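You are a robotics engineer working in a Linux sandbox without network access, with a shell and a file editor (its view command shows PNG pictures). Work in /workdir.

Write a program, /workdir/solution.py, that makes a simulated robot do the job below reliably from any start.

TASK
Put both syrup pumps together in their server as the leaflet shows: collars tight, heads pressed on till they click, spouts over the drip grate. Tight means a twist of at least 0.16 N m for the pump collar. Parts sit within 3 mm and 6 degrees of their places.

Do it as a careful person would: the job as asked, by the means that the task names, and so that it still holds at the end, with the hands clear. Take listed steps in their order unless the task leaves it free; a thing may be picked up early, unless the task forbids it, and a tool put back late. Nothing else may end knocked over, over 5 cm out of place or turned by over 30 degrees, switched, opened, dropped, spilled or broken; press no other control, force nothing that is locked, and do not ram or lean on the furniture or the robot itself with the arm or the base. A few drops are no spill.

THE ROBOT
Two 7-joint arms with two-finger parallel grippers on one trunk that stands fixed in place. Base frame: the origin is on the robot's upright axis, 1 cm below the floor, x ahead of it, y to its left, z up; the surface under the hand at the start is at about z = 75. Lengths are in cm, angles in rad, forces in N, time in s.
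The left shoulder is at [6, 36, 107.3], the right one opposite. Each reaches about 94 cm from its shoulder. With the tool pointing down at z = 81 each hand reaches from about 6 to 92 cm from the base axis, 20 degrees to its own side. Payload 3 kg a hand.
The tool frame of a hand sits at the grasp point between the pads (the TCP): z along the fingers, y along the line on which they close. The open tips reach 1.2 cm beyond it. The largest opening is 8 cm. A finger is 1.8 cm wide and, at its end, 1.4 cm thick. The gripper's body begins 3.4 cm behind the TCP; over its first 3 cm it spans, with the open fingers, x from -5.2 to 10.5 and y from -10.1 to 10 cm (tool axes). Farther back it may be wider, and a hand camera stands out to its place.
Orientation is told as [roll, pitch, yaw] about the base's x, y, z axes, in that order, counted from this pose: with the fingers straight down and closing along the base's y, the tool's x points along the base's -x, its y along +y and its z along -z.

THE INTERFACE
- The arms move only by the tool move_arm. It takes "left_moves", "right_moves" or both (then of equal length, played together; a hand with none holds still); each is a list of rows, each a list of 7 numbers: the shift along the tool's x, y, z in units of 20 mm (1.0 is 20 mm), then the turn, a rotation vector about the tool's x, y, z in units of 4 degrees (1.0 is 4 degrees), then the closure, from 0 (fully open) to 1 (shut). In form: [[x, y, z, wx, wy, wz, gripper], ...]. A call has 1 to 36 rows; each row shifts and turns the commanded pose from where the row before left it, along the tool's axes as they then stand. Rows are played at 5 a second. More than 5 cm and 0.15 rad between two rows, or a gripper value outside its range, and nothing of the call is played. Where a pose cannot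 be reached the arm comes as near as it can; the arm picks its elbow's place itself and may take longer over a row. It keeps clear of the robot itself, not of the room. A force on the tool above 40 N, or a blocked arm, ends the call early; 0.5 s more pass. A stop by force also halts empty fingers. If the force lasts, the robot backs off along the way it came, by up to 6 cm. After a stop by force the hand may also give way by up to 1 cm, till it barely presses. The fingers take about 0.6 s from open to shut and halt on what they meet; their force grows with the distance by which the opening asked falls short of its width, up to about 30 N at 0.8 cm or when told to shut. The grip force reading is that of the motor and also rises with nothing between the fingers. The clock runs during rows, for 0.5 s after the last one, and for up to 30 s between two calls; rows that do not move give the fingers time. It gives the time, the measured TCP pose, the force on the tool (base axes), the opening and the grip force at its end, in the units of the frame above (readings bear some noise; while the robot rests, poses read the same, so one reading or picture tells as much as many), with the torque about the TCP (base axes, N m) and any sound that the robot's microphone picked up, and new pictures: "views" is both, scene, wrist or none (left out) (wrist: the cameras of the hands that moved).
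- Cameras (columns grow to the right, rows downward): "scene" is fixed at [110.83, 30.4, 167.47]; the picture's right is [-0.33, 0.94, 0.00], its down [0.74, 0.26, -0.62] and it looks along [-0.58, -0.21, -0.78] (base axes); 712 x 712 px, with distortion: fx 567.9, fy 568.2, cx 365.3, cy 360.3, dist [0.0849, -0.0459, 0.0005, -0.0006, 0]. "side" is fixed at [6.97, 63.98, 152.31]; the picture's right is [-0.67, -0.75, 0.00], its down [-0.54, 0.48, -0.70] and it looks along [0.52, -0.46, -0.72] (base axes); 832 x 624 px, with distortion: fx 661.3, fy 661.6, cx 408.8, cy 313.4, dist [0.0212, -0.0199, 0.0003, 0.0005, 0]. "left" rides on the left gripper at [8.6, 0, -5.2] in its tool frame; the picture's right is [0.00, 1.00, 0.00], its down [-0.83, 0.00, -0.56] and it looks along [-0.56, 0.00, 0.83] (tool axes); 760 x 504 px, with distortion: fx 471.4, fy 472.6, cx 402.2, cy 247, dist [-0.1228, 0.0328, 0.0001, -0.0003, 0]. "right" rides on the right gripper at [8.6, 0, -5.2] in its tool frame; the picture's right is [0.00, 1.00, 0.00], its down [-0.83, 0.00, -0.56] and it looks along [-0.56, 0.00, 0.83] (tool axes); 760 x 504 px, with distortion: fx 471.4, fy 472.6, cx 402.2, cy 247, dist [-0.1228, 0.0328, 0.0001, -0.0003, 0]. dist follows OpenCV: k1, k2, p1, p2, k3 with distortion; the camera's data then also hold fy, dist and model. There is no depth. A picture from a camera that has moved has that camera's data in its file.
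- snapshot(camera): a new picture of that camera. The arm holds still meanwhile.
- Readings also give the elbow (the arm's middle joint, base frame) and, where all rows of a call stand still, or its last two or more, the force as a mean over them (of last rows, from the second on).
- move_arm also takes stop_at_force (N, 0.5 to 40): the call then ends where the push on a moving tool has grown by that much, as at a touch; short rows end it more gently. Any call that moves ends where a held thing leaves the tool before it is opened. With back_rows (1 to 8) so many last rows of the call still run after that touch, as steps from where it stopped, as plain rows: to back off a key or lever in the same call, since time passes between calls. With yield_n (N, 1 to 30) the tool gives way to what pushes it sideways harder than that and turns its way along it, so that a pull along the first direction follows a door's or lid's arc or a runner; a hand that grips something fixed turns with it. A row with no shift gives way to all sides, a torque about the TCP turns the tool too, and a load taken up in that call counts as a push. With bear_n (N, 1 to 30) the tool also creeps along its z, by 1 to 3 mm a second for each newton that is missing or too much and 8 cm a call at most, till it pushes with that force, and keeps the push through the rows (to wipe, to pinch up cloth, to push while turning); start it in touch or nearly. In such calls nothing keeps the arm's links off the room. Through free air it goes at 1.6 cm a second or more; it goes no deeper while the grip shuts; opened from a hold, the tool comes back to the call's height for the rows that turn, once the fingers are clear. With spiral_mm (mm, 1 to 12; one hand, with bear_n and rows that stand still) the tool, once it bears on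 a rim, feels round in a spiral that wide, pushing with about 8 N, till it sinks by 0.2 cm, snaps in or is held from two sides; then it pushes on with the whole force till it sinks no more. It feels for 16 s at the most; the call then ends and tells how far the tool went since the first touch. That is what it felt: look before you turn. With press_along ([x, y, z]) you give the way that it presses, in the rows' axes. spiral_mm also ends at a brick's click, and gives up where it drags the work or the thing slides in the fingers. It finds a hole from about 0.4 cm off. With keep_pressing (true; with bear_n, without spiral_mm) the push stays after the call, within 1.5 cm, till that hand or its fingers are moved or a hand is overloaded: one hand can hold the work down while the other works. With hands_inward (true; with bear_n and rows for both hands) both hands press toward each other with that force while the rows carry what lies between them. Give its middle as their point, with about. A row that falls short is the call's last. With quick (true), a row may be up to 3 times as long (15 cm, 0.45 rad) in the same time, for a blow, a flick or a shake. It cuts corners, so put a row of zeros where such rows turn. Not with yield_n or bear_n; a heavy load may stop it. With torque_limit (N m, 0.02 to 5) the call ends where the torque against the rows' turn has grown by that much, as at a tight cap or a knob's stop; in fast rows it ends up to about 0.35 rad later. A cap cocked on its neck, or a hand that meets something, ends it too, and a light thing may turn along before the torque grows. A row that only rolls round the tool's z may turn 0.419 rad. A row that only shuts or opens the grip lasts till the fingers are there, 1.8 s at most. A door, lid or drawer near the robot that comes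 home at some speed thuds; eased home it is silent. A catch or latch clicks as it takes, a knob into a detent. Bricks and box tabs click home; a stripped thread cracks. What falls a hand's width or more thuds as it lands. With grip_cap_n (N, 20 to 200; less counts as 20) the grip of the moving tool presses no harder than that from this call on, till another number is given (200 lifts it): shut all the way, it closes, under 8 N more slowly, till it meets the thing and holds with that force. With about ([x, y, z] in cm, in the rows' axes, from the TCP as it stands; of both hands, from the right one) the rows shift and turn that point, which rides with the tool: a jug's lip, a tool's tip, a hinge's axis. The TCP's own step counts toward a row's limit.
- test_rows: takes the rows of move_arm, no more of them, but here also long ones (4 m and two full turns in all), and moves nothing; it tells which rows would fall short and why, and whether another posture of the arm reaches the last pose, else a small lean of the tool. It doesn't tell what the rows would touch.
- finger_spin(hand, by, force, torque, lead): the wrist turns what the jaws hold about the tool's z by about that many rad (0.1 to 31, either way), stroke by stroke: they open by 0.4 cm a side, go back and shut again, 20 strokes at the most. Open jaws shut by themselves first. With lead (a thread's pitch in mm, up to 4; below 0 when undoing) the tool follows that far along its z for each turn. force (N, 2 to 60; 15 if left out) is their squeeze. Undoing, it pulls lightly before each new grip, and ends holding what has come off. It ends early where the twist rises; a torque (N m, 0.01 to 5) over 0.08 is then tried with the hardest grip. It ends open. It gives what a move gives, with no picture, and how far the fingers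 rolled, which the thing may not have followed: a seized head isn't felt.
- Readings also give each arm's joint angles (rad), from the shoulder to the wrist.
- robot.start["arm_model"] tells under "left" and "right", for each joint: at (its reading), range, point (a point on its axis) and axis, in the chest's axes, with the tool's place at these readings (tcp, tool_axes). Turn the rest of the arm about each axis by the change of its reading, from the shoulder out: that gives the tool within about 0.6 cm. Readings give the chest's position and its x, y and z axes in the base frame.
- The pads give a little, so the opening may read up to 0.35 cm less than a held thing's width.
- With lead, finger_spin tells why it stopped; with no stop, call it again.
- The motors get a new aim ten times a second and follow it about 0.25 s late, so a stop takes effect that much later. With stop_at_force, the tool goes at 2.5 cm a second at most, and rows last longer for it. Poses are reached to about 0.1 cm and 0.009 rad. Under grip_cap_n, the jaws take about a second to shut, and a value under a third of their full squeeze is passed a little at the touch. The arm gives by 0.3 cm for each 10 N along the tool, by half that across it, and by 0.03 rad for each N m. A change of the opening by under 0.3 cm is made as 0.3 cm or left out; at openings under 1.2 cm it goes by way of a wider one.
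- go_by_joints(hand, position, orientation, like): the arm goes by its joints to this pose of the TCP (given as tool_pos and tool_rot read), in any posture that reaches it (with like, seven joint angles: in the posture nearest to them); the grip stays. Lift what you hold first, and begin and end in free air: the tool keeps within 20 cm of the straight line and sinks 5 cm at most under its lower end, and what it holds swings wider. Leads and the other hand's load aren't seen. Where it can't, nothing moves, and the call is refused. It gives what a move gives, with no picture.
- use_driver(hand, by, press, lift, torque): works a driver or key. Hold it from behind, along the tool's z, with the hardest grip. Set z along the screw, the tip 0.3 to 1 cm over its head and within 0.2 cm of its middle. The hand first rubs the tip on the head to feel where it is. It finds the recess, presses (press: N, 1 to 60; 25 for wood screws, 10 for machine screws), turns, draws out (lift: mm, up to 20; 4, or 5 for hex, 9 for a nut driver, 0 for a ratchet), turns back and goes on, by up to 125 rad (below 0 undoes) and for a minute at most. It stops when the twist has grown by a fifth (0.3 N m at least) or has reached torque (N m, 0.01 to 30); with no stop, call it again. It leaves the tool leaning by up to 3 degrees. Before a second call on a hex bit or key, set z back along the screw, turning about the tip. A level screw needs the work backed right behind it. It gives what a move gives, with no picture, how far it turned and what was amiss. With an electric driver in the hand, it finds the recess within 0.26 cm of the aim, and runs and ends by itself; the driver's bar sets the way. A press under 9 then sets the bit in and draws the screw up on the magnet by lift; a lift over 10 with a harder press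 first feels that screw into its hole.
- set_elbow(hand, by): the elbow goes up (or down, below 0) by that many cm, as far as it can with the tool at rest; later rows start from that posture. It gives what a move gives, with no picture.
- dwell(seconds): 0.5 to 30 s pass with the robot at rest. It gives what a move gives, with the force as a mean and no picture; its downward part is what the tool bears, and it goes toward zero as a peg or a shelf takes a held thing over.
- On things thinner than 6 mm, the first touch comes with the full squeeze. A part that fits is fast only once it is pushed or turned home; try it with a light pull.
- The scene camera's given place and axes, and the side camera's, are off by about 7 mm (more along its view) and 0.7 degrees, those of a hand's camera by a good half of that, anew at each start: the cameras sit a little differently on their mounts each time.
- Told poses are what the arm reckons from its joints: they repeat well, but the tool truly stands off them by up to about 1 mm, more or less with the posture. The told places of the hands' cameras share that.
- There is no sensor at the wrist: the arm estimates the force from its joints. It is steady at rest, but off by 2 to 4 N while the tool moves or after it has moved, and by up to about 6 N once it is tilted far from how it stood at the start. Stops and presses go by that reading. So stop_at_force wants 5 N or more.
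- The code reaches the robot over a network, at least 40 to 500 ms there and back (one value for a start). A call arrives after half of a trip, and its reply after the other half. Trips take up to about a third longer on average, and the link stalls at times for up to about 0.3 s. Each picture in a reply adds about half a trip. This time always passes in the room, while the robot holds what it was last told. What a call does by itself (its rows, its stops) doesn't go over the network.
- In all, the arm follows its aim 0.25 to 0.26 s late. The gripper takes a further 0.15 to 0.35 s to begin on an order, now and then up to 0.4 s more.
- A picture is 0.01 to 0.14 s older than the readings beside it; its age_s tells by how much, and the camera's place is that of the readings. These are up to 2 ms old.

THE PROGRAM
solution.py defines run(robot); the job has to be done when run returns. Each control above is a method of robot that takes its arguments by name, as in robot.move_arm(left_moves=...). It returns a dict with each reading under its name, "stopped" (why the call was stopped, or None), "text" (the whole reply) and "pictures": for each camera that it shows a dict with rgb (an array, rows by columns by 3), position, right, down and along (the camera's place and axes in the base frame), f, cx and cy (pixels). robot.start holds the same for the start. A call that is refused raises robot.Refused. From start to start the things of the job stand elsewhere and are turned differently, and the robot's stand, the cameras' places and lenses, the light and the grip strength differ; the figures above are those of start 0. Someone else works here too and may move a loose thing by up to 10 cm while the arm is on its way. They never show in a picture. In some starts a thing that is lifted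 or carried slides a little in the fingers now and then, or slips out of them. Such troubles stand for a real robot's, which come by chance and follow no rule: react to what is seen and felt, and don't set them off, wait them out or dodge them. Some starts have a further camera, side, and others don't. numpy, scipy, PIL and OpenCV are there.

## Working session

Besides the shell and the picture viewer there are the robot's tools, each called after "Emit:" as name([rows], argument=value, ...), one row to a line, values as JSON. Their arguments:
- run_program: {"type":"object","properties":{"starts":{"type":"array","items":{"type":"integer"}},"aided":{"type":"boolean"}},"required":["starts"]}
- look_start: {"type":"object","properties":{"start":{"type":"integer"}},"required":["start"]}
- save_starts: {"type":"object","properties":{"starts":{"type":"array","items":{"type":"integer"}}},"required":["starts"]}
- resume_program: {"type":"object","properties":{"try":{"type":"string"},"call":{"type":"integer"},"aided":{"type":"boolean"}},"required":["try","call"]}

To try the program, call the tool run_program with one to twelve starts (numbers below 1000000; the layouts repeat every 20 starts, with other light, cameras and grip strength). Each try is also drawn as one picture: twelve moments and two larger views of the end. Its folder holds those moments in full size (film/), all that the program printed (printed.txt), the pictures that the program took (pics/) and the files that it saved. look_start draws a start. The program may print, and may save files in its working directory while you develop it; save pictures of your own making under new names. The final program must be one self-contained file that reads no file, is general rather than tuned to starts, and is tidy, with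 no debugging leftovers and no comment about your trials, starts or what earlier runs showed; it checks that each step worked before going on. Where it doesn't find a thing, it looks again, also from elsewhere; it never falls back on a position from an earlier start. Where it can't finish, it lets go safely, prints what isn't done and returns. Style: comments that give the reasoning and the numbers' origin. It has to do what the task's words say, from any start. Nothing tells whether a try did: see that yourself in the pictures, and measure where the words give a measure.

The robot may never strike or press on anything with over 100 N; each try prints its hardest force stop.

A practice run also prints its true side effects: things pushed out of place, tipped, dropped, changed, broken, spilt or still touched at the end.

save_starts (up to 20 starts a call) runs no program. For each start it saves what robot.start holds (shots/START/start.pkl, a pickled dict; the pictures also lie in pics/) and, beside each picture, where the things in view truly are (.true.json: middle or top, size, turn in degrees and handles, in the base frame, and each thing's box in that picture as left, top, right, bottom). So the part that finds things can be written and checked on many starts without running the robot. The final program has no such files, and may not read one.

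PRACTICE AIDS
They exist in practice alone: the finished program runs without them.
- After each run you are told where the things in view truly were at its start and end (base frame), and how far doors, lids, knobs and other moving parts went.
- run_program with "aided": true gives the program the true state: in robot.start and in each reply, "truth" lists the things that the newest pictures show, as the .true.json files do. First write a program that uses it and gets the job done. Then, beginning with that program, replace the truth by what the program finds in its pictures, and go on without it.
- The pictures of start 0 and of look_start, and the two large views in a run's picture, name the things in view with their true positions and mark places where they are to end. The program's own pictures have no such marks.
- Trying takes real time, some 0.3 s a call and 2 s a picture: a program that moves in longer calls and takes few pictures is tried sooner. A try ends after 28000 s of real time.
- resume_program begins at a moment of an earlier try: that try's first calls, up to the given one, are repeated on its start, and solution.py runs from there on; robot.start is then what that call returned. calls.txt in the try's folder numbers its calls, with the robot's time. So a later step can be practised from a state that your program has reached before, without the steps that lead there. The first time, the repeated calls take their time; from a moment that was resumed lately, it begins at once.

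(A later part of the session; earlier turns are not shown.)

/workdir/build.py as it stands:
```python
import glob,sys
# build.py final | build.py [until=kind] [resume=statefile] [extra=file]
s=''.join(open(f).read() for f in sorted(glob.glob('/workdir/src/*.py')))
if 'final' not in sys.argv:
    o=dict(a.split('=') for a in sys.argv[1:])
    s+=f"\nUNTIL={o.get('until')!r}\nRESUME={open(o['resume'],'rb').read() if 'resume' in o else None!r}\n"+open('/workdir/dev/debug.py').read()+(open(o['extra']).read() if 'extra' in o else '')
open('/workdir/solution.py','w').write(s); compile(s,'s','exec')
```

```bash
cd /workdir && ls && wc -l src/*.py && tail -5 solution.py | cut -c1-200
```

```text
build.py
cal0.pkl
camlib.py
data
dev
dl.py
e.py
e1.py
e10.py
e11.py
e12.py
e13.py
e14.py
e15.py
e16.py
e17.py
e18.py
e19.py
e2.py
e20.py
e21.py
e3.py
e4.py
e5.py
e6.py
e7.py
e8.py
e9.py
ed.py
hard.txt
lg.sh
lib.py
mont.py
o1.txt
o2.txt
ok.py
par.sh
pics
runs
shots
solution.py
src
src_bak1
src_bak2
src_bak3
src_bak4
src_bak5
src_bak6
src_bak7
start0
t1.py
t10.py
t11.py
t12.py
t13.py
t14.py
t15.py
t16.py
t17.py
t18.py
t2.py
t20.py
t21.py
t22.py
t23.py
t24.py
t25.py
t26.py
t27.py
t28.py
t29.py
t3.py
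t30.py
t31.py
t32.py
t33.py
t34.py
t35.py
t36.py
t37.py
t38.py
t39.py
t4.py
t40.py
t41.py
t42.py
t43.py
t44.py
t45.py
t46.py
t47.py
t48.py
t49.py
t5.py
t50.py
t51.py
t52.py
t53.py
t54.py
t6.py
t60.py
t61.py
t62.py
t63.py
t64.py
t65.py
t66.py
t67.py
t68.py
t69.py
t7.py
t70.py
t71.py
t72.py
t73.py
t74.py
t75.py
t76.py
t77.py
t78.py
t79.py
t8.py
t80.py
t81.py
t82.py
t83.py
t84.py
t85.py
t86.py
t87.py
t9.py
truth.py
v
   111 src/a_head.py
   280 src/b_models.py
   503 src/c_vision.py
    50 src/d_space.py
   292 src/e_arm.py
   234 src/f_bench.py
   557 src/g_handling.py
   375 src/h_job.py
  2402 total
    r=old(self,arm,goal); log('way',arm.load.kind,r and (len(r),np.array([(p@arm.load.pose)[2,3]-self.scene.table for p in r[::4]]).round().astype(int).tolist())); return r
@wrap_(Arm,'follow')
def _(old,self,poses):
    q=self.reading('joint angles')[2]; old(self,poses)
    if len(poses)>9 and self.load: log('  q3',q,self.reading('joint angles')[2],(self.pose-poses[-1])[:3,3])
```

Emit:
resume_program(try="048_start111", call=577, aided=true)

```text
start 111: the program ran to its end; ended at 1650 s after 255 calls; force stops 0; side effects: none; picture: runs/052_start111/film.png
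truly, at the start (base frame, cm): syrup server middle [80.5, 25.4, 79.2], turned -65.0 degrees; drip grate middle [52.4, 12.4, 74.5], turned -98.0 degrees; pump barrel middle [55.2, 56.5, 79.4], turned 11.0 degrees; valve ball middle [56.7, -12.0, 74.4], turned -101.0 degrees; pump spring middle [61.6, -23.6, 74.7], turned 180.0 degrees; pump plunger middle [52.5, -22.9, 78.0], turned 126.0 degrees; pump barrel middle [69.4, 50.7, 79.4], turned -174.0 degrees; valve ball middle [46.4, -18.3, 74.4], turned 108.0 degrees; pump spring middle [71.4, -7.2, 76.6], turned -13.0 degrees; pump plunger middle [52.9, -3.4, 78.0], turned 66.0 degrees; pump collar middle [69.2, 6.6, 74.7], turned 9.0 degrees; pump head middle [53.7, 30.7, 75.0], turned 83.0 degrees; pump collar middle [89.2, 46.2, 74.7], turned -93.0 degrees; pump head middle [59.0, 39.1, 75.0], turned 59.0 degrees; drying board middle [70.5, -12.9, 74.6], turned -89.0 degrees
truly, at the end (base frame, cm): syrup server middle [79.6, 24.9, 79.2], turned -65.0 degrees; drip grate middle [74.3, 22.5, 75.4], turned -66.0 degrees; pump barrel middle [85.3, 21.4, 81.2], turned 113.0 degrees; pump spring middle [85.3, 21.3, 81.0], turned 95.0 degrees; pump plunger middle [85.3, 21.4, 87.7], turned 176.0 degrees; pump barrel middle [80.6, 31.5, 81.2], turned -155.0 degrees; pump spring middle [80.6, 31.5, 81.0], turned -18.0 degrees; pump plunger middle [80.6, 31.5, 87.7], turned 61.0 degrees; pump collar middle [80.6, 31.5, 86.3], turned 4.0 degrees; pump head middle [53.7, 30.7, 75.0], turned 83.0 degrees; pump collar middle [85.3, 21.4, 86.3], turned -35.0 degrees; pump head middle [59.0, 39.1, 75.0], turned 59.0 degrees
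truly, parts that move: breakfast box inner wall turns from 90 (shut) to 0 (open) degrees: 0 at the start, 0 to 0 on the way, 0 at the end; breakfast box right front ear turns from 90 (shut) to 0 (open) degrees: -0 at the start, -0 to -0 on the way, -0 at the end
[24 p5] collar: the server was pushed, so that the collar can be taken
[49 p8] collar: the collar was put down to be taken anew
[251 p21] Stopped: until. Not done: head, head.
```

```bash
cd /workdir && cp -r src src_bak8 && python3 build.py final && awk 'length>100' solution.py | wc -l && wc -l solution.py && python3 -c "import solution" && cat par.sh && (timeout 570 ./par.sh t10.py 2>&1 | cut -c1-200 | tail -30)
```

```text
0
2402 solution.py
#!/bin/bash
export OMP_NUM_THREADS=1 OPENBLAS_NUM_THREADS=1
python3 $1 0 1 2 3 4 5 6 7 8 9 > /tmp/a.txt 2>&1 &
python3 $1 10 11 12 13 14 15 16 17 18 19 > /tmp/b.txt 2>&1; wait; cat /tmp/a.txt /tmp/b.txt
5 graR0.4 barL0.0 barL0.0 balL0.0 balL0.0 sprR0.0 sprR0.2 pluR0.2 pluR0.2 colL0.0 [r15] colL0.2 [r18] heaR0.0 heaL0.2 359 calls 33 s
Both pumps are put together.
6 pluL0.0 graL0.4 barL0.0 barL0.0 balL0.0 balL0.8 sprL0.0 sprL0.0 pluL0.0 pluL0.2 colL0.0 [l15] colL0.6 [l17] heaL0.2 heaR0.2 348 calls 35 s
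Both pumps are put together.
7 graR0.4 barL0.0 barL0.0 balR0.2 balR0.2 sprL0.0 sprR0.4 pluR0.0 pluL0.2 colL0.0 [l14] colR0.2 [l16] heaR0.0 heaR0.2 355 calls 30 s
Both pumps are put together.
8 graR0.2 barL0.0 barL0.0 balR0.2 balR0.0 sprR0.0 sprR0.0 pluL0.0 pluR0.0 colR0.0 [r17] colR0.6 [r15] heaR0.0 heaL0.2 352 calls 28 s
Both pumps are put together.
9 graL0.4 barL0.0 barL0.0 balL0.0 balR0.0 sprL0.0 sprL0.0 pluL0.0 pluR0.2 colL0.0 [l16] colL0.0 [l16] heaL0.2 heaR0.0 360 calls 27 s
Both pumps are put together.
10 graR0.2 barL0.0 barL0.0 barL0.0 balL0.0 balR0.0 sprL0.0 sprR0.2 pluR0.0 pluL0.0 colR0.0 [l17] colL0.4 [l18] heaR0.0 heaL0.4 379 calls 70 s
Both pumps are put together.
11 graL0.4 barL0.0 barL0.2 balL0.0 balL0.2 sprL0.0 sprL0.6 pluL0.0 pluL0.2 colL0.0 [l8] colL0.8 [l7] heaL0.2 heaL0.4 336 calls 30 s
Both pumps are put together.
12 graL0.4 barL0.0 barL0.0 balL0.0 balL0.0 sprL0.0 sprR0.0 pluR0.0 pluR0.0 colL0.0 [l16] colL0.2 [l17] heaR0.0 heaL0.2 352 calls 32 s
Both pumps are put together.
13 graL0.2 barL0.0 barL0.0 balL0.0 balL0.4 sprL0.0 sprL0.0 pluL0.0 pluR0.0 colR0.0 [l14] colL0.0 [l17] heaL0.6 heaL0.8 359 calls 33 s
Both pumps are put together.
14 graR0.4 barL0.0 barL0.0 balL0.0 balR0.0 sprR0.0 sprL0.0 pluR0.0 pluR0.0 colL0.0 [l13] colL0.2 [l17] heaR0.0 heaL0.2 353 calls 34 s
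Both pumps are put together.
15 barL0.0 graR0.2 barL0.0 barR0.0 balR0.4 balL0.6 sprR0.4 pluL0.0 sprR0.8 pluR0.0 pluR0.0 colL0.0 [l14] colL0.2 [l17] heaR0.2 heaL0.2 391 calls 44 s
Both pumps are put together.
16 graR0.2 barL0.0 barL0.0 balL0.0 balR0.0 sprR0.2 sprR0.2 pluL0.0 pluR0.2 colR0.0 [r16] colL0.2 [l15] heaR0.0 heaL0.0 352 calls 29 s
plunger: the plunger was put down to be taken anew
Both pumps are put together.
17 graL0.2 barL0.0 barL0.0 balL0.2 balR0.6 sprR0.4 sprL0.4 pluR0.0 pluL0.0 pluL0.9 colR0.0 [l15] colR0.0 [l15] heaR0.0 heaL0.2 374 calls 32 s
Both pumps are put together.
18 graR0.2 barL0.0 barL0.0 barL0.0 balL0.2 balR0.0 sprL0.0 sprL0.0 pluR0.0 pluR0.0 colR0.0 [r14] colR0.0 [l16] heaL0.0 heaR0.2 366 calls 52 s
Both pumps are put together.
19 graR0.2 barL0.0 barL0.0 balL0.0 balL0.2 sprL0.0 sprR0.0 pluL0.0 pluL0.2 colL0.0 [l17] colL0.2 [r18] heaL0.4 heaL0.4 344 calls 26 s
```

```bash
cd /workdir && cat /tmp/a.txt /tmp/b.txt | grep -c "Both pumps"; cat /tmp/a.txt /tmp/b.txt | grep -v "Both pumps" | grep -v calls | cut -c1-200; tail -3 solution.py
```

```text
20
grate: the grate was put down to be taken anew
plunger: the plunger was put down to be taken anew
            job.stand_clear(arm)
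        except Failed as failure:
            print(f"The {arm.hand} hand is not clear: {failure}.")
```

Emit:
run_program(starts=[130,131,132,133,134,135,136,137,138,139])

```text
start 130: the program ran to its end; ended at 531 s after 280 calls; force stops 1, the hardest at 40 N; side effects: none; picture: runs/053_start130/film.png
truly, at the start (base frame, cm): syrup server middle [56.3, -11.0, 79.4], turned -112.0 degrees; drip grate middle [33.4, -12.7, 74.7], turned -80.0 degrees; pump barrel middle [56.4, 17.8, 79.6], turned -4.0 degrees; valve ball middle [65.9, -33.9, 74.6], turned 66.0 degrees; pump spring middle [55.7, -29.9, 76.9], turned 145.0 degrees; pump plunger middle [69.0, -38.9, 78.2], turned -119.0 degrees; pump barrel middle [62.0, 31.4, 79.6], turned -156.0 degrees; valve ball middle [70.9, -29.6, 74.6], turned 0.0 degrees; pump spring middle [48.5, -40.9, 76.9], turned 15.0 degrees; pump plunger middle [33.5, -36.0, 78.2], turned 4.0 degrees; pump collar middle [35.0, 3.0, 74.9], turned -134.0 degrees; pump head middle [40.1, 14.8, 75.2], turned -167.0 degrees; pump collar middle [41.5, 33.5, 74.9], turned 2.0 degrees; pump head middle [32.3, 29.8, 75.2], turned -1.0 degrees; drying board middle [51.8, -36.0, 74.8], turned -89.0 degrees; syrup pump leaflet middle [83.7, -27.3, 87.1], turned -91.0 degrees
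truly, at the end (base frame, cm): syrup server middle [56.3, -10.9, 79.4], turned -112.0 degrees; drip grate middle [50.7, -8.8, 75.6], turned -112.0 degrees; pump barrel middle [56.4, 17.8, 79.6], turned -4.0 degrees; valve ball middle [65.9, -33.9, 74.6], turned 66.0 degrees; pump spring middle [55.7, -29.9, 76.9], turned 145.0 degrees; pump plunger middle [69.0, -38.9, 78.2], turned -119.0 degrees; pump barrel middle [62.0, 31.4, 79.6], turned -156.0 degrees; valve ball middle [70.9, -29.6, 74.6], turned 0.0 degrees; pump spring middle [48.5, -40.9, 76.9], turned 15.0 degrees; pump plunger middle [33.5, -36.0, 78.2], turned 4.0 degrees; pump collar middle [35.0, 3.0, 74.9], turned -134.0 degrees; pump head middle [40.1, 14.8, 75.2], turned -167.0 degrees; pump collar middle [41.5, 33.5, 74.9], turned 2.0 degrees; pump head middle [32.3, 29.8, 75.2], turned -1.0 degrees; applesauce cup middle [42.5, -67.3, 75.5], turned -89.0 degrees; breakfast box right front ear middle [38.8, -84.9, 74.0], turned to -0.0 degrees (shut 90.0, open 0.0)
truly, parts that move: breakfast box right front ear turns from 90 (shut) to 0 (open) degrees: -0 at the start, -0 to -0 on the way, -0 at the end
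right camera: no camera can be brought to the server
left camera: no camera can be brought to the server
grate: the grate is no longer between the fingers
grate: no camera can be brought to the grate
grate: no camera can be brought to the grate
grate: no camera can be brought to the grate
grate: no camera can be brought to the grate
grate: no camera can be brought to the grate
grate: no camera can be brought to the grate
grate: no camera can be brought to the grate
grate: no camera can be brought to the grate
grate: no camera can be brought to the grate
grate: no camera can be brought to the grate
grate: no camera can be brought to the grate
grate: no camera can be brought to the grate
grate: no camera can be brought to the grate
Stopped: the grate could not be fitted. Not done: grate, barrel, barrel, ball, ball, spring, spring, plunger, plunger, collar, collar, head, head.

start 131: the program ran to its end; ended at 1464 s after 879 calls; force stops 0; side effects: none; picture: runs/053_start131/film.png
truly, at the start (base frame, cm): syrup server middle [80.5, 25.4, 79.5], turned -65.0 degrees; drip grate middle [52.4, 12.5, 74.8], turned -98.0 degrees; pump barrel middle [55.2, 56.5, 79.7], turned 11.0 degrees; valve ball middle [56.7, -12.0, 74.7], turned -101.0 degrees; pump spring middle [61.6, -23.6, 75.0], turned 180.0 degrees; pump plunger middle [52.5, -22.9, 78.3], turned 126.0 degrees; pump barrel middle [69.4, 50.7, 79.7], turned -174.0 degrees; valve ball middle [46.4, -18.3, 74.7], turned 108.0 degrees; pump spring middle [71.4, -7.2, 76.9], turned -13.0 degrees; pump plunger middle [52.9, -3.4, 78.3], turned 66.0 degrees; pump collar middle [69.2, 6.7, 75.0], turned 9.0 degrees; pump head middle [53.7, 30.7, 75.2], turned 83.0 degrees; pump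 collar middle [89.1, 46.3, 75.0], turned -93.0 degrees; pump head middle [58.9, 39.2, 75.2], turned 59.0 degrees; drying board middle [70.5, -12.9, 74.9], turned -89.0 degrees; syrup pump leaflet middle [94.1, -16.1, 87.1], turned -92.0 degrees
truly, at the end (base frame, cm): syrup server middle [80.5, 25.4, 79.5], turned -65.0 degrees; drip grate middle [75.1, 22.9, 75.7], turned -65.0 degrees; pump barrel middle [86.2, 22.0, 81.5], turned 114.0 degrees; valve ball middle [86.2, 22.0, 77.7], turned 107.0 degrees; pump spring middle [86.2, 22.0, 81.3], turned -30.0 degrees; pump plunger middle [86.3, 22.0, 88.0], turned -22.0 degrees; pump barrel middle [81.4, 32.1, 81.5], turned -156.0 degrees; valve ball middle [81.4, 32.0, 77.7], turned 112.0 degrees; pump spring middle [81.4, 32.1, 81.3], turned 11.0 degrees; pump plunger middle [81.5, 32.1, 88.0], turned 62.0 degrees; pump collar middle [81.4, 32.1, 86.6], turned 3.0 degrees; pump head middle [77.7, 30.3, 92.5], turned -65.0 degrees; pump collar middle [86.2, 22.0, 86.6], turned -114.0 degrees; pump head middle [82.4, 20.2, 92.4], turned -66.0 degrees
truly, parts that move: breakfast box inner wall turns from 90 (shut) to 0 (open) degrees: 0 at the start, 0 to 0 on the way, 0 at the end
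spring: the spring did not go in
plunger: the plunger is no longer between the fingers
Both pumps are put together.

start 132: the program ran to its end; ended at 1286 s after 690 calls; force stops 0; side effects: none; picture: runs/053_start132/film.png
truly, at the start (base frame, cm): syrup server middle [52.7, 12.0, 79.2], turned -94.0 degrees; drip grate middle [34.7, 16.0, 74.5], turned -89.0 degrees; pump barrel middle [60.0, 34.0, 79.4], turned -86.0 degrees; valve ball middle [70.8, 5.9, 74.4], turned 118.0 degrees; pump spring middle [35.8, -12.4, 75.9], turned -119.0 degrees; pump plunger middle [56.8, -30.0, 78.0], turned 168.0 degrees; pump barrel middle [74.4, 45.0, 79.4], turned 138.0 degrees; valve ball middle [51.0, -26.6, 74.4], turned -73.0 degrees; pump spring middle [68.7, -12.6, 75.9], turned -66.0 degrees; pump plunger middle [72.9, 0.4, 78.0], turned 63.0 degrees; pump collar middle [69.3, 25.1, 74.7], turned -20.0 degrees; pump head middle [39.2, 34.0, 75.0], turned -152.0 degrees; pump collar middle [61.9, 51.1, 74.7], turned -168.0 degrees; pump head middle [37.6, 52.8, 75.0], turned -172.0 degrees; drying board middle [53.8, -14.7, 74.6], turned -90.0 degrees; syrup pump leaflet middle [87.4, -11.6, 86.9], turned -90.0 degrees
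truly, at the end (base frame, cm): syrup server middle [52.7, 12.0, 79.2], turned -95.0 degrees; drip grate middle [46.9, 12.5, 75.4], turned -94.0 degrees; pump barrel middle [56.9, 17.3, 81.2], turned -96.0 degrees; valve ball middle [56.0, 6.1, 77.4], turned 119.0 degrees; pump spring middle [56.9, 17.2, 81.1], turned -82.0 degrees; pump plunger middle [56.0, 6.2, 87.7], turned 163.0 degrees; pump barrel middle [56.0, 6.1, 81.2], turned 174.0 degrees; valve ball middle [56.9, 17.2, 77.4], turned -65.0 degrees; pump spring middle [55.9, 6.0, 81.1], turned -42.0 degrees; pump plunger middle [56.9, 17.3, 87.7], turned 57.0 degrees; pump collar middle [56.0, 6.1, 86.4], turned -26.0 degrees; pump head middle [52.7, 17.7, 92.2], turned -95.0 degrees; pump collar middle [56.9, 17.3, 86.4], turned -175.0 degrees; pump head middle [51.8, 6.4, 92.2], turned -94.0 degrees; breakfast box right side middle [39.6, -75.1, 73.8], turned to 0.0 degrees (shut 90.0, open 0.0); breakfast box right front ear middle [39.7, -63.3, 73.8], turned to -0.0 degrees (shut 90.0, open 0.0)
truly, parts that move: breakfast box right side turns from 90 (shut) to 0 (open) degrees: 0 at the start, 0 to 0 on the way, 0 at the end; breakfast box right front ear turns from 90 (shut) to 0 (open) degrees: -0 at the start, -0 to -0 on the way, -0 at the end; breakfast box inner wall turns from 90 (shut) to 0 (open) degrees: 0 at the start, 0 to 0 on the way, 0 at the end; breakfast box wall top turns from 90 (shut) to 0 (open) degrees: -0 at the start, -0 to -0 on the way, -0 at the end
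collar: the collar is not seen where it was
Both pumps are put together.

start 133: the program ran to its end; ended at 508 s after 311 calls; force stops 0; side effects: none; picture: runs/053_start133/film.png
truly, at the start (base frame, cm): syrup server middle [46.6, 10.2, 78.9], turned -90.0 degrees; drip grate middle [27.4, 8.8, 74.2], turned -88.0 degrees; pump barrel middle [67.3, 25.5, 79.1], turned 28.0 degrees; valve ball middle [61.6, -14.5, 74.1], turned -57.0 degrees; pump spring middle [34.6, -9.0, 75.6], turned -53.0 degrees; pump plunger middle [61.9, -22.2, 77.7], turned 76.0 degrees; pump barrel middle [50.2, 38.5, 79.1], turned -56.0 degrees; valve ball middle [28.4, -23.9, 74.1], turned 155.0 degrees; pump spring middle [62.1, 0.2, 75.6], turned -123.0 degrees; pump plunger middle [28.2, -9.1, 77.7], turned 112.0 degrees; pump collar middle [54.4, 49.9, 74.4], turned -95.0 degrees; pump head middle [27.4, 31.9, 74.7], turned 6.0 degrees; pump collar middle [38.9, 32.9, 74.4], turned 63.0 degrees; pump head middle [28.9, 44.3, 74.7], turned 112.0 degrees; drying board middle [46.5, -20.4, 74.3], turned -88.0 degrees; syrup pump leaflet middle [78.9, -15.6, 86.6], turned -90.0 degrees
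truly, at the end (base frame, cm): syrup server middle [46.6, 10.2, 78.9], turned -90.0 degrees; drip grate middle [40.8, 10.3, 75.1], turned -91.0 degrees; pump barrel middle [50.4, 15.7, 80.9], turned 0.0 degrees; valve ball middle [61.6, -14.5, 74.1], turned -57.0 degrees; pump spring middle [34.6, -9.0, 75.6], turned -53.0 degrees; pump plunger middle [61.9, -22.2, 77.7], turned 76.0 degrees; pump barrel middle [50.2, 38.5, 79.1], turned -56.0 degrees; valve ball middle [28.4, -23.9, 74.1], turned 155.0 degrees; pump spring middle [62.1, 0.2, 75.6], turned -123.0 degrees; pump plunger middle [28.2, -9.1, 77.7], turned 112.0 degrees; pump collar middle [54.4, 49.9, 74.4], turned -95.0 degrees; pump head middle [27.4, 31.9, 74.7], turned 6.0 degrees; pump collar middle [38.9, 32.9, 74.4], turned 63.0 degrees; pump head middle [28.9, 44.3, 74.7], turned 112.0 degrees; breakfast box right front ear middle [33.8, -69.3, 73.5], turned to -0.0 degrees (shut 90.0, open 0.0); breakfast box right side middle [34.2, -81.1, 73.5], turned to 0.0 degrees (shut 90.0, open 0.0)
truly, parts that move: breakfast box front wall turns from 90 (shut) to 0 (open) degrees: -0 at the start, -0 to -0 on the way, -0 at the end; breakfast box left front ear turns from 90 (shut) to 0 (open) degrees: -0 at the start, -0 to -0 on the way, -0 at the end; breakfast box right front ear turns from 90 (shut) to 0 (open) degrees: -0 at the start, -0 to -0 on the way, -0 at the end; breakfast box right side turns from 90 (shut) to 0 (open) degrees: 0 at the start, 0 to 0 on the way, 0 at the end
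barrel: the barrel is no longer between the fingers
Stopped: the barrel is nowhere to be seen. Not done: barrel, barrel, ball, ball, spring, spring, plunger, plunger, collar, collar, head, head.

start 134: the program ran to its end; ended at 1468 s after 733 calls; force stops 0; side effects: none; picture: runs/053_start134/film.png
truly, at the start (base frame, cm): syrup server middle [54.6, 6.3, 80.4], turned -84.0 degrees; drip grate middle [38.2, 5.8, 75.7], turned -86.0 degrees; pump barrel middle [74.7, 33.7, 80.6], turned 161.0 degrees; valve ball middle [42.9, -13.1, 75.6], turned -13.0 degrees; pump spring middle [73.6, -7.4, 77.1], turned -4.0 degrees; pump plunger middle [70.7, -29.4, 79.2], turned -109.0 degrees; pump barrel middle [58.7, 45.3, 80.6], turned 26.0 degrees; valve ball middle [59.2, -32.4, 75.6], turned 13.0 degrees; pump spring middle [41.4, -8.5, 77.1], turned 147.0 degrees; pump plunger middle [69.7, 4.9, 79.2], turned -169.0 degrees; pump collar middle [42.4, 51.8, 75.9], turned -177.0 degrees; pump head middle [38.6, 27.9, 76.2], turned -43.0 degrees; pump collar middle [56.3, 34.9, 75.9], turned -84.0 degrees; pump head middle [41.6, 40.1, 76.2], turned 92.0 degrees; drying board middle [59.0, -19.4, 75.8], turned -86.0 degrees; syrup pump leaflet middle [88.2, -9.7, 88.1], turned -81.0 degrees
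truly, at the end (base frame, cm): syrup server middle [54.6, 6.3, 80.4], turned -84.0 degrees; drip grate middle [48.8, 5.6, 76.6], turned -84.0 degrees; pump barrel middle [58.9, 1.1, 82.4], turned -175.0 degrees; valve ball middle [57.7, 12.2, 78.7], turned 1.0 degrees; pump spring middle [57.8, 12.2, 82.3], turned 2.0 degrees; pump plunger middle [57.7, 12.2, 88.9], turned -73.0 degrees; pump barrel middle [57.7, 12.2, 82.4], turned 5.0 degrees; valve ball middle [58.8, 1.2, 78.7], turned 22.0 degrees; pump spring middle [59.0, 1.1, 82.3], turned 152.0 degrees; pump plunger middle [58.9, 1.1, 88.9], turned -164.0 degrees; pump collar middle [58.9, 1.1, 87.6], turned -172.0 degrees; pump head middle [53.5, 11.8, 93.5], turned -84.0 degrees; pump collar middle [57.7, 12.2, 87.6], turned -79.0 degrees; pump head middle [54.7, 0.7, 93.4], turned -84.0 degrees
truly, parts that move: breakfast box right front ear turns from 90 (shut) to 0 (open) degrees: -0 at the start, -0 to -0 on the way, -0 at the end; breakfast box wall top turns from 90 (shut) to 0 (open) degrees: -0 at the start, -0 to -0 on the way, -0 at the end
Both pumps are put together.

start 135: the program ran to its end; ended at 1395 s after 742 calls; force stops 0; side effects: none; picture: runs/053_start135/film.png
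truly, at the start (base frame, cm): syrup server middle [58.7, 4.1, 80.2], turned -111.0 degrees; drip grate middle [35.3, 0.0, 75.5], turned -89.0 degrees; pump barrel middle [49.6, 40.4, 80.4], turned -8.0 degrees; valve ball middle [31.4, -31.9, 75.4], turned 161.0 degrees; pump spring middle [48.5, -11.6, 75.7], turned 175.0 degrees; pump plunger middle [59.8, -16.1, 79.8], turned -65.0 degrees; pump barrel middle [70.0, 25.4, 80.4], turned -79.0 degrees; valve ball middle [66.4, -14.0, 75.4], turned -127.0 degrees; pump spring middle [61.4, -35.8, 75.7], turned -172.0 degrees; pump plunger middle [37.9, -15.1, 79.0], turned 29.0 degrees; pump collar middle [52.0, 29.4, 75.7], turned 25.0 degrees; pump head middle [39.8, 29.0, 76.0], turned 74.0 degrees; pump collar middle [60.1, 30.5, 75.7], turned 166.0 degrees; pump head middle [48.8, 49.8, 76.0], turned 85.0 degrees; drying board middle [52.1, -23.2, 75.6], turned -92.0 degrees; syrup pump leaflet middle [83.1, -22.9, 87.9], turned -98.0 degrees
truly, at the end (base frame, cm): syrup server middle [58.8, 4.1, 80.2], turned -111.0 degrees; drip grate middle [53.3, 6.2, 76.4], turned -111.0 degrees; pump barrel middle [64.2, 8.0, 82.2], turned 68.0 degrees; valve ball middle [60.2, -2.4, 78.4], turned 163.0 degrees; pump spring middle [60.1, -2.4, 82.1], turned -127.0 degrees; pump plunger middle [64.2, 8.0, 88.7], turned -71.0 degrees; pump barrel middle [60.2, -2.5, 82.2], turned -112.0 degrees; pump spring middle [64.3, 8.0, 82.1], turned -54.0 degrees; pump plunger middle [60.2, -2.5, 88.7], turned 23.0 degrees; pump collar middle [60.2, -2.5, 87.4], turned 18.0 degrees; pump head middle [60.3, 9.5, 93.2], turned -112.0 degrees; pump collar middle [64.2, 8.0, 87.4], turned 158.0 degrees; pump head middle [56.3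, -0.9, 93.2], turned -112.0 degrees; breakfast box right front ear middle [34.9, -70.0, 74.8], turned to -0.0 degrees (shut 90.0, open 0.0); breakfast box right side middle [34.0, -81.7, 74.8], turned to 0.0 degrees (shut 90.0, open 0.0); breakfast box right back ear middle [33.2, -93.2, 74.8], turned to 0.0 degrees (shut 90.0, open 0.0)
truly, parts that move: breakfast box right front ear turns from 90 (shut) to 0 (open) degrees: -0 at the start, -0 to -0 on the way, -0 at the end; breakfast box right side turns from 90 (shut) to 0 (open) degrees: 0 at the start, 0 to 0 on the way, 0 at the end; breakfast box left front ear turns from 90 (shut) to 0 (open) degrees: -0 at the start, -0 to -0 on the way, -0 at the end; breakfast box inner wall turns from 90 (shut) to 0 (open) degrees: 0 at the start, 0 to 0 on the way, 0 at the end; breakfast box right back ear turns from 90 (shut) to 0 (open) degrees: 0 at the start, 0 to 0 on the way, 0 at the end
Both pumps are put together.

start 136: the program ran to its end; ended at 1608 s after 728 calls; force stops 0; side effects: none; picture: runs/053_start136/film.png
truly, at the start (base frame, cm): syrup server middle [53.3, -0.7, 80.5], turned -91.0 degrees; drip grate middle [33.6, -12.2, 75.8], turned 92.0 degrees; pump barrel middle [75.9, 8.7, 80.7], turned 10.0 degrees; valve ball middle [59.3, -25.9, 76.5], turned 9.0 degrees; pump spring middle [67.6, 0.0, 77.2], turned 22.0 degrees; pump plunger middle [53.1, -16.2, 79.3], turned 171.0 degrees; pump barrel middle [81.4, 23.3, 80.7], turned -174.0 degrees; valve ball middle [40.8, -30.6, 75.7], turned 37.0 degrees; pump spring middle [47.1, -45.0, 77.2], turned -54.0 degrees; pump plunger middle [44.8, -15.8, 79.3], turned -20.0 degrees; pump collar middle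 [51.7, 19.1, 76.0], turned 144.0 degrees; pump head middle [41.4, 23.7, 76.3], turned 49.0 degrees; pump collar middle [39.3, 40.4, 76.0], turned 144.0 degrees; pump head middle [60.1, 33.0, 76.3], turned 100.0 degrees; drying board middle [54.3, -29.6, 75.9], turned -98.0 degrees; syrup pump leaflet middle [81.8, -23.4, 88.2], turned -88.0 degrees
truly, at the end (base frame, cm): syrup server middle [53.3, -0.6, 80.5], turned -91.0 degrees; drip grate middle [47.4, -0.6, 76.7], turned 89.0 degrees; pump barrel middle [57.1, 5.0, 82.5], turned -1.0 degrees; valve ball middle [56.9, -6.4, 78.7], turned 22.0 degrees; pump spring middle [56.9, -6.4, 82.4], turned 20.0 degrees; pump plunger middle [56.9, -6.3, 89.0], turned 167.0 degrees; pump barrel middle [56.9, -6.3, 82.5], turned 178.0 degrees; valve ball middle [57.1, 5.1, 78.7], turned 52.0 degrees; pump spring middle [57.1, 5.0, 82.4], turned -55.0 degrees; pump plunger middle [57.1, 5.0, 89.0], turned -20.0 degrees; pump collar middle [57.1, 5.0, 87.7], turned 144.0 degrees; pump head middle [52.9, 5.2, 93.5], turned -91.0 degrees; pump collar middle [56.9, -6.3, 87.7], turned 157.0 degrees; pump head middle [52.7, -6.2, 93.5], turned -91.0 degrees; breakfast box right front ear middle [33.1, -76.4, 75.1], turned to -0.0 degrees (shut 90.0, open 0.0); applesauce cup middle [38.6, -59.2, 76.6], turned -95.0 degrees
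truly, parts that move: breakfast box right front ear turns from 90 (shut) to 0 (open) degrees: -0 at the start, -0 to -0 on the way, -0 at the end
Both pumps are put together.

start 137: the program ran to its end; ended at 1534 s after 805 calls; force stops 0; side effects: none; picture: runs/053_start137/film.png
truly, at the start (base frame, cm): syrup server middle [56.1, 0.2, 79.9], turned -99.0 degrees; drip grate middle [33.7, -7.0, 75.2], turned 81.0 degrees; pump barrel middle [66.7, 20.2, 80.1], turned -138.0 degrees; valve ball middle [28.2, -29.6, 75.1], turned -26.0 degrees; pump spring middle [55.0, -16.6, 76.6], turned 84.0 degrees; pump plunger middle [42.5, -12.3, 75.4], turned -10.0 degrees; pump barrel middle [64.9, 35.1, 80.1], turned -123.0 degrees; valve ball middle [40.1, -9.9, 75.1], turned 69.0 degrees; pump spring middle [29.0, -25.8, 76.6], turned 1.0 degrees; pump plunger middle [63.3, -26.8, 78.7], turned 58.0 degrees; pump collar middle [43.3, 20.4, 75.4], turned 83.0 degrees; pump head middle [38.9, 33.9, 75.7], turned -179.0 degrees; pump collar middle [51.3, 25.7, 75.4], turned -165.0 degrees; pump head middle [54.5, 37.6, 75.7], turned 170.0 degrees; drying board middle [47.0, -29.3, 75.3], turned -101.0 degrees; syrup pump leaflet middle [81.4, -23.0, 87.6], turned -91.0 degrees
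truly, at the end (base frame, cm): syrup server middle [56.1, 0.2, 79.9], turned -99.0 degrees; drip grate middle [50.3, 1.2, 76.1], turned 81.0 degrees; pump barrel middle [58.9, -5.9, 81.9], turned 170.0 degrees; valve ball middle [58.8, -6.0, 78.2], turned -17.0 degrees; pump spring middle [60.6, 5.2, 81.8], turned 93.0 degrees; pump plunger middle [58.8, -6.0, 88.4], turned 124.0 degrees; pump barrel middle [60.7, 5.1, 81.9], turned -100.0 degrees; valve ball middle [60.6, 5.1, 78.2], turned 90.0 degrees; pump spring middle [58.9, -5.8, 81.8], turned 6.0 degrees; pump plunger middle [60.7, 5.1, 88.4], turned 77.0 degrees; pump collar middle [60.7, 5.1, 87.1], turned 86.0 degrees; pump head middle [56.5, 5.7, 92.9], turned -98.0 degrees; pump collar middle [58.9, -5.9, 87.1], turned -163.0 degrees; pump head middle [54.7, -5.3, 92.9], turned -99.0 degrees; breakfast box right front ear middle [30.9, -76.8, 74.5], turned to -0.0 degrees (shut 90.0, open 0.0); applesauce cup middle [36.4, -59.6, 76.0], turned -95.0 degrees
truly, parts that move: breakfast box wall top turns from 90 (shut) to 0 (open) degrees: -0 at the start, -0 to -0 on the way, -0 at the end; breakfast box right front ear turns from 90 (shut) to 0 (open) degrees: -0 at the start, -0 to -0 on the way, -0 at the end; breakfast box inner wall turns from 90 (shut) to 0 (open) degrees: 0 at the start, 0 to 0 on the way, 0 at the end
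barrel: the barrel is no longer between the fingers
barrel: the plunger is not seen where it was
barrel: the collar is not seen where it was
barrel: the barrel is no longer between the fingers
plunger: the plunger is no longer between the fingers
Both pumps are put together.

start 138: the program ran to its end; ended at 365 s after 190 calls; force stops 0; side effects: none; picture: runs/053_start138/film.png
truly, at the start (base frame, cm): syrup server middle [58.0, -2.7, 79.3], turned 177.0 degrees; drip grate middle [35.7, 0.2, 74.6], turned -94.0 degrees; pump barrel middle [61.8, 14.6, 79.5], turned 71.0 degrees; valve ball middle [27.2, 1.7, 74.5], turned 22.0 degrees; pump spring middle [49.4, -21.9, 76.0], turned 36.0 degrees; pump plunger middle [56.5, -42.8, 78.9], turned 15.0 degrees; pump barrel middle [61.8, 33.9, 79.5], turned -10.0 degrees; valve ball middle [55.2, -34.9, 75.3], turned 74.0 degrees; pump spring middle [29.9, -14.4, 76.0], turned 91.0 degrees; pump plunger middle [65.1, -22.1, 78.1], turned 41.0 degrees; pump collar middle [51.8, 21.8, 74.8], turned -93.0 degrees; pump head middle [36.4, 18.0, 75.1], turned -169.0 degrees; pump collar middle [40.9, 28.5, 74.8], turned 26.0 degrees; pump head middle [75.4, 12.4, 75.1], turned 79.0 degrees; syrup pump leaflet middle [78.7, -37.8, 87.0], turned -91.0 degrees; drying board middle [49.3, -34.7, 74.7], turned -91.0 degrees
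truly, at the end (base frame, cm): syrup server middle [58.0, -2.7, 79.3], turned 177.0 degrees; drip grate middle [35.7, 0.2, 74.6], turned -94.0 degrees; pump barrel middle [61.8, 14.6, 79.5], turned 71.0 degrees; valve ball middle [27.2, 1.7, 74.5], turned 22.0 degrees; pump spring middle [49.4, -21.9, 76.0], turned 36.0 degrees; pump plunger middle [56.5, -42.8, 78.9], turned 15.0 degrees; pump barrel middle [61.8, 33.9, 79.5], turned -10.0 degrees; valve ball middle [55.2, -34.9, 75.3], turned 74.0 degrees; pump spring middle [29.9, -14.4, 76.0], turned 91.0 degrees; pump plunger middle [65.1, -22.1, 78.1], turned 41.0 degrees; pump collar middle [51.8, 21.8, 74.8], turned -93.0 degrees; pump head middle [36.4, 18.0, 75.1], turned -169.0 degrees; pump collar middle [40.9, 28.5, 74.8], turned 26.0 degrees; pump head middle [75.4, 12.4, 75.1], turned 79.0 degrees; applesauce cup middle [37.1, -63.9, 75.4], turned -94.0 degrees; breakfast box right front ear middle [31.9, -81.2, 73.9], turned to -0.0 degrees (shut 90.0, open 0.0)
truly, parts that move: breakfast box inner wall turns from 90 (shut) to 0 (open) degrees: 0 at the start, 0 to 0 on the way, 0 at the end; breakfast box right front ear turns from 90 (shut) to 0 (open) degrees: -0 at the start, -0 to -0 on the way, -0 at the end
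Stopped: nowhere to be seen: ball. Not done: grate, barrel, barrel, ball, ball, spring, spring, plunger, plunger, collar, collar, head, head.

start 139: the program ran to its end; ended at 1505 s after 722 calls; force stops 0; side effects: none; picture: runs/053_start139/film.png
truly, at the start (base frame, cm): syrup server middle [53.4, 11.4, 80.3], turned 175.0 degrees; drip grate middle [34.9, 6.6, 75.6], turned 93.0 degrees; pump barrel middle [64.4, 30.3, 80.5], turned -80.0 degrees; valve ball middle [35.0, -6.8, 75.5], turned -104.0 degrees; pump spring middle [36.8, -18.8, 76.9], turned -138.0 degrees; pump plunger middle [63.8, -4.1, 79.1], turned -82.0 degrees; pump barrel middle [43.2, 51.6, 80.5], turned 4.0 degrees; valve ball middle [42.3, -7.1, 75.5], turned 89.0 degrees; pump spring middle [48.9, -7.6, 76.9], turned -111.0 degrees; pump plunger middle [49.1, -18.6, 79.9], turned 107.0 degrees; pump collar middle [65.6, 48.7, 75.8], turned -159.0 degrees; pump head middle [32.6, 28.2, 76.0], turned 47.0 degrees; pump collar middle [53.0, 34.2, 75.8], turned -75.0 degrees; pump head middle [31.4, 44.3, 76.0], turned 169.0 degrees; syrup pump leaflet middle [81.5, -11.5, 87.9], turned -88.0 degrees; drying board middle [51.5, -21.0, 75.7], turned -89.0 degrees
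truly, at the end (base frame, cm): syrup server middle [53.4, 11.3, 80.3], turned 175.0 degrees; drip grate middle [53.9, 17.2, 76.5], turned 175.0 degrees; pump barrel middle [58.7, 7.2, 82.3], turned -96.0 degrees; valve ball middle [58.7, 7.1, 78.5], turned -100.0 degrees; pump spring middle [58.8, 7.2, 82.1], turned -150.0 degrees; pump plunger middle [47.5, 8.1, 88.8], turned -88.0 degrees; pump barrel middle [47.5, 8.1, 82.3], turned -6.0 degrees; valve ball middle [47.5, 8.2, 78.5], turned 86.0 degrees; pump spring middle [47.5, 8.2, 82.1], turned -118.0 degrees; pump plunger middle [58.7, 7.2, 88.8], turned 102.0 degrees; pump collar middle [58.7, 7.2, 87.4], turned -167.0 degrees; pump head middle [59.2, 11.3, 93.3], turned 174.0 degrees; pump collar middle [47.5, 8.1, 87.4], turned -81.0 degrees; pump head middle [47.8, 12.3, 93.3], turned 176.0 degrees; breakfast box right front ear middle [37.0, -66.4, 74.8], turned to -0.0 degrees (shut 90.0, open 0.0); breakfast box right side middle [37.4, -78.1, 74.8], turned to 0.0 degrees (shut 90.0, open 0.0)
truly, parts that move: breakfast box inner wall turns from 90 (shut) to 0 (open) degrees: 0 at the start, 0 to 0 on the way, 0 at the end; breakfast box right front ear turns from 90 (shut) to 0 (open) degrees: -0 at the start, -0 to -0 on the way, -0 at the end; breakfast box right side turns from 90 (shut) to 0 (open) degrees: 0 at the start, 0 to 0 on the way, 0 at the end; breakfast box wall top turns from 90 (shut) to 0 (open) degrees: -0 at the start, -0 to -0 on the way, -0 at the end
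barrel: the barrel is not seen where it was
collar: the collar is no longer between the fingers
Both pumps are put together.
```

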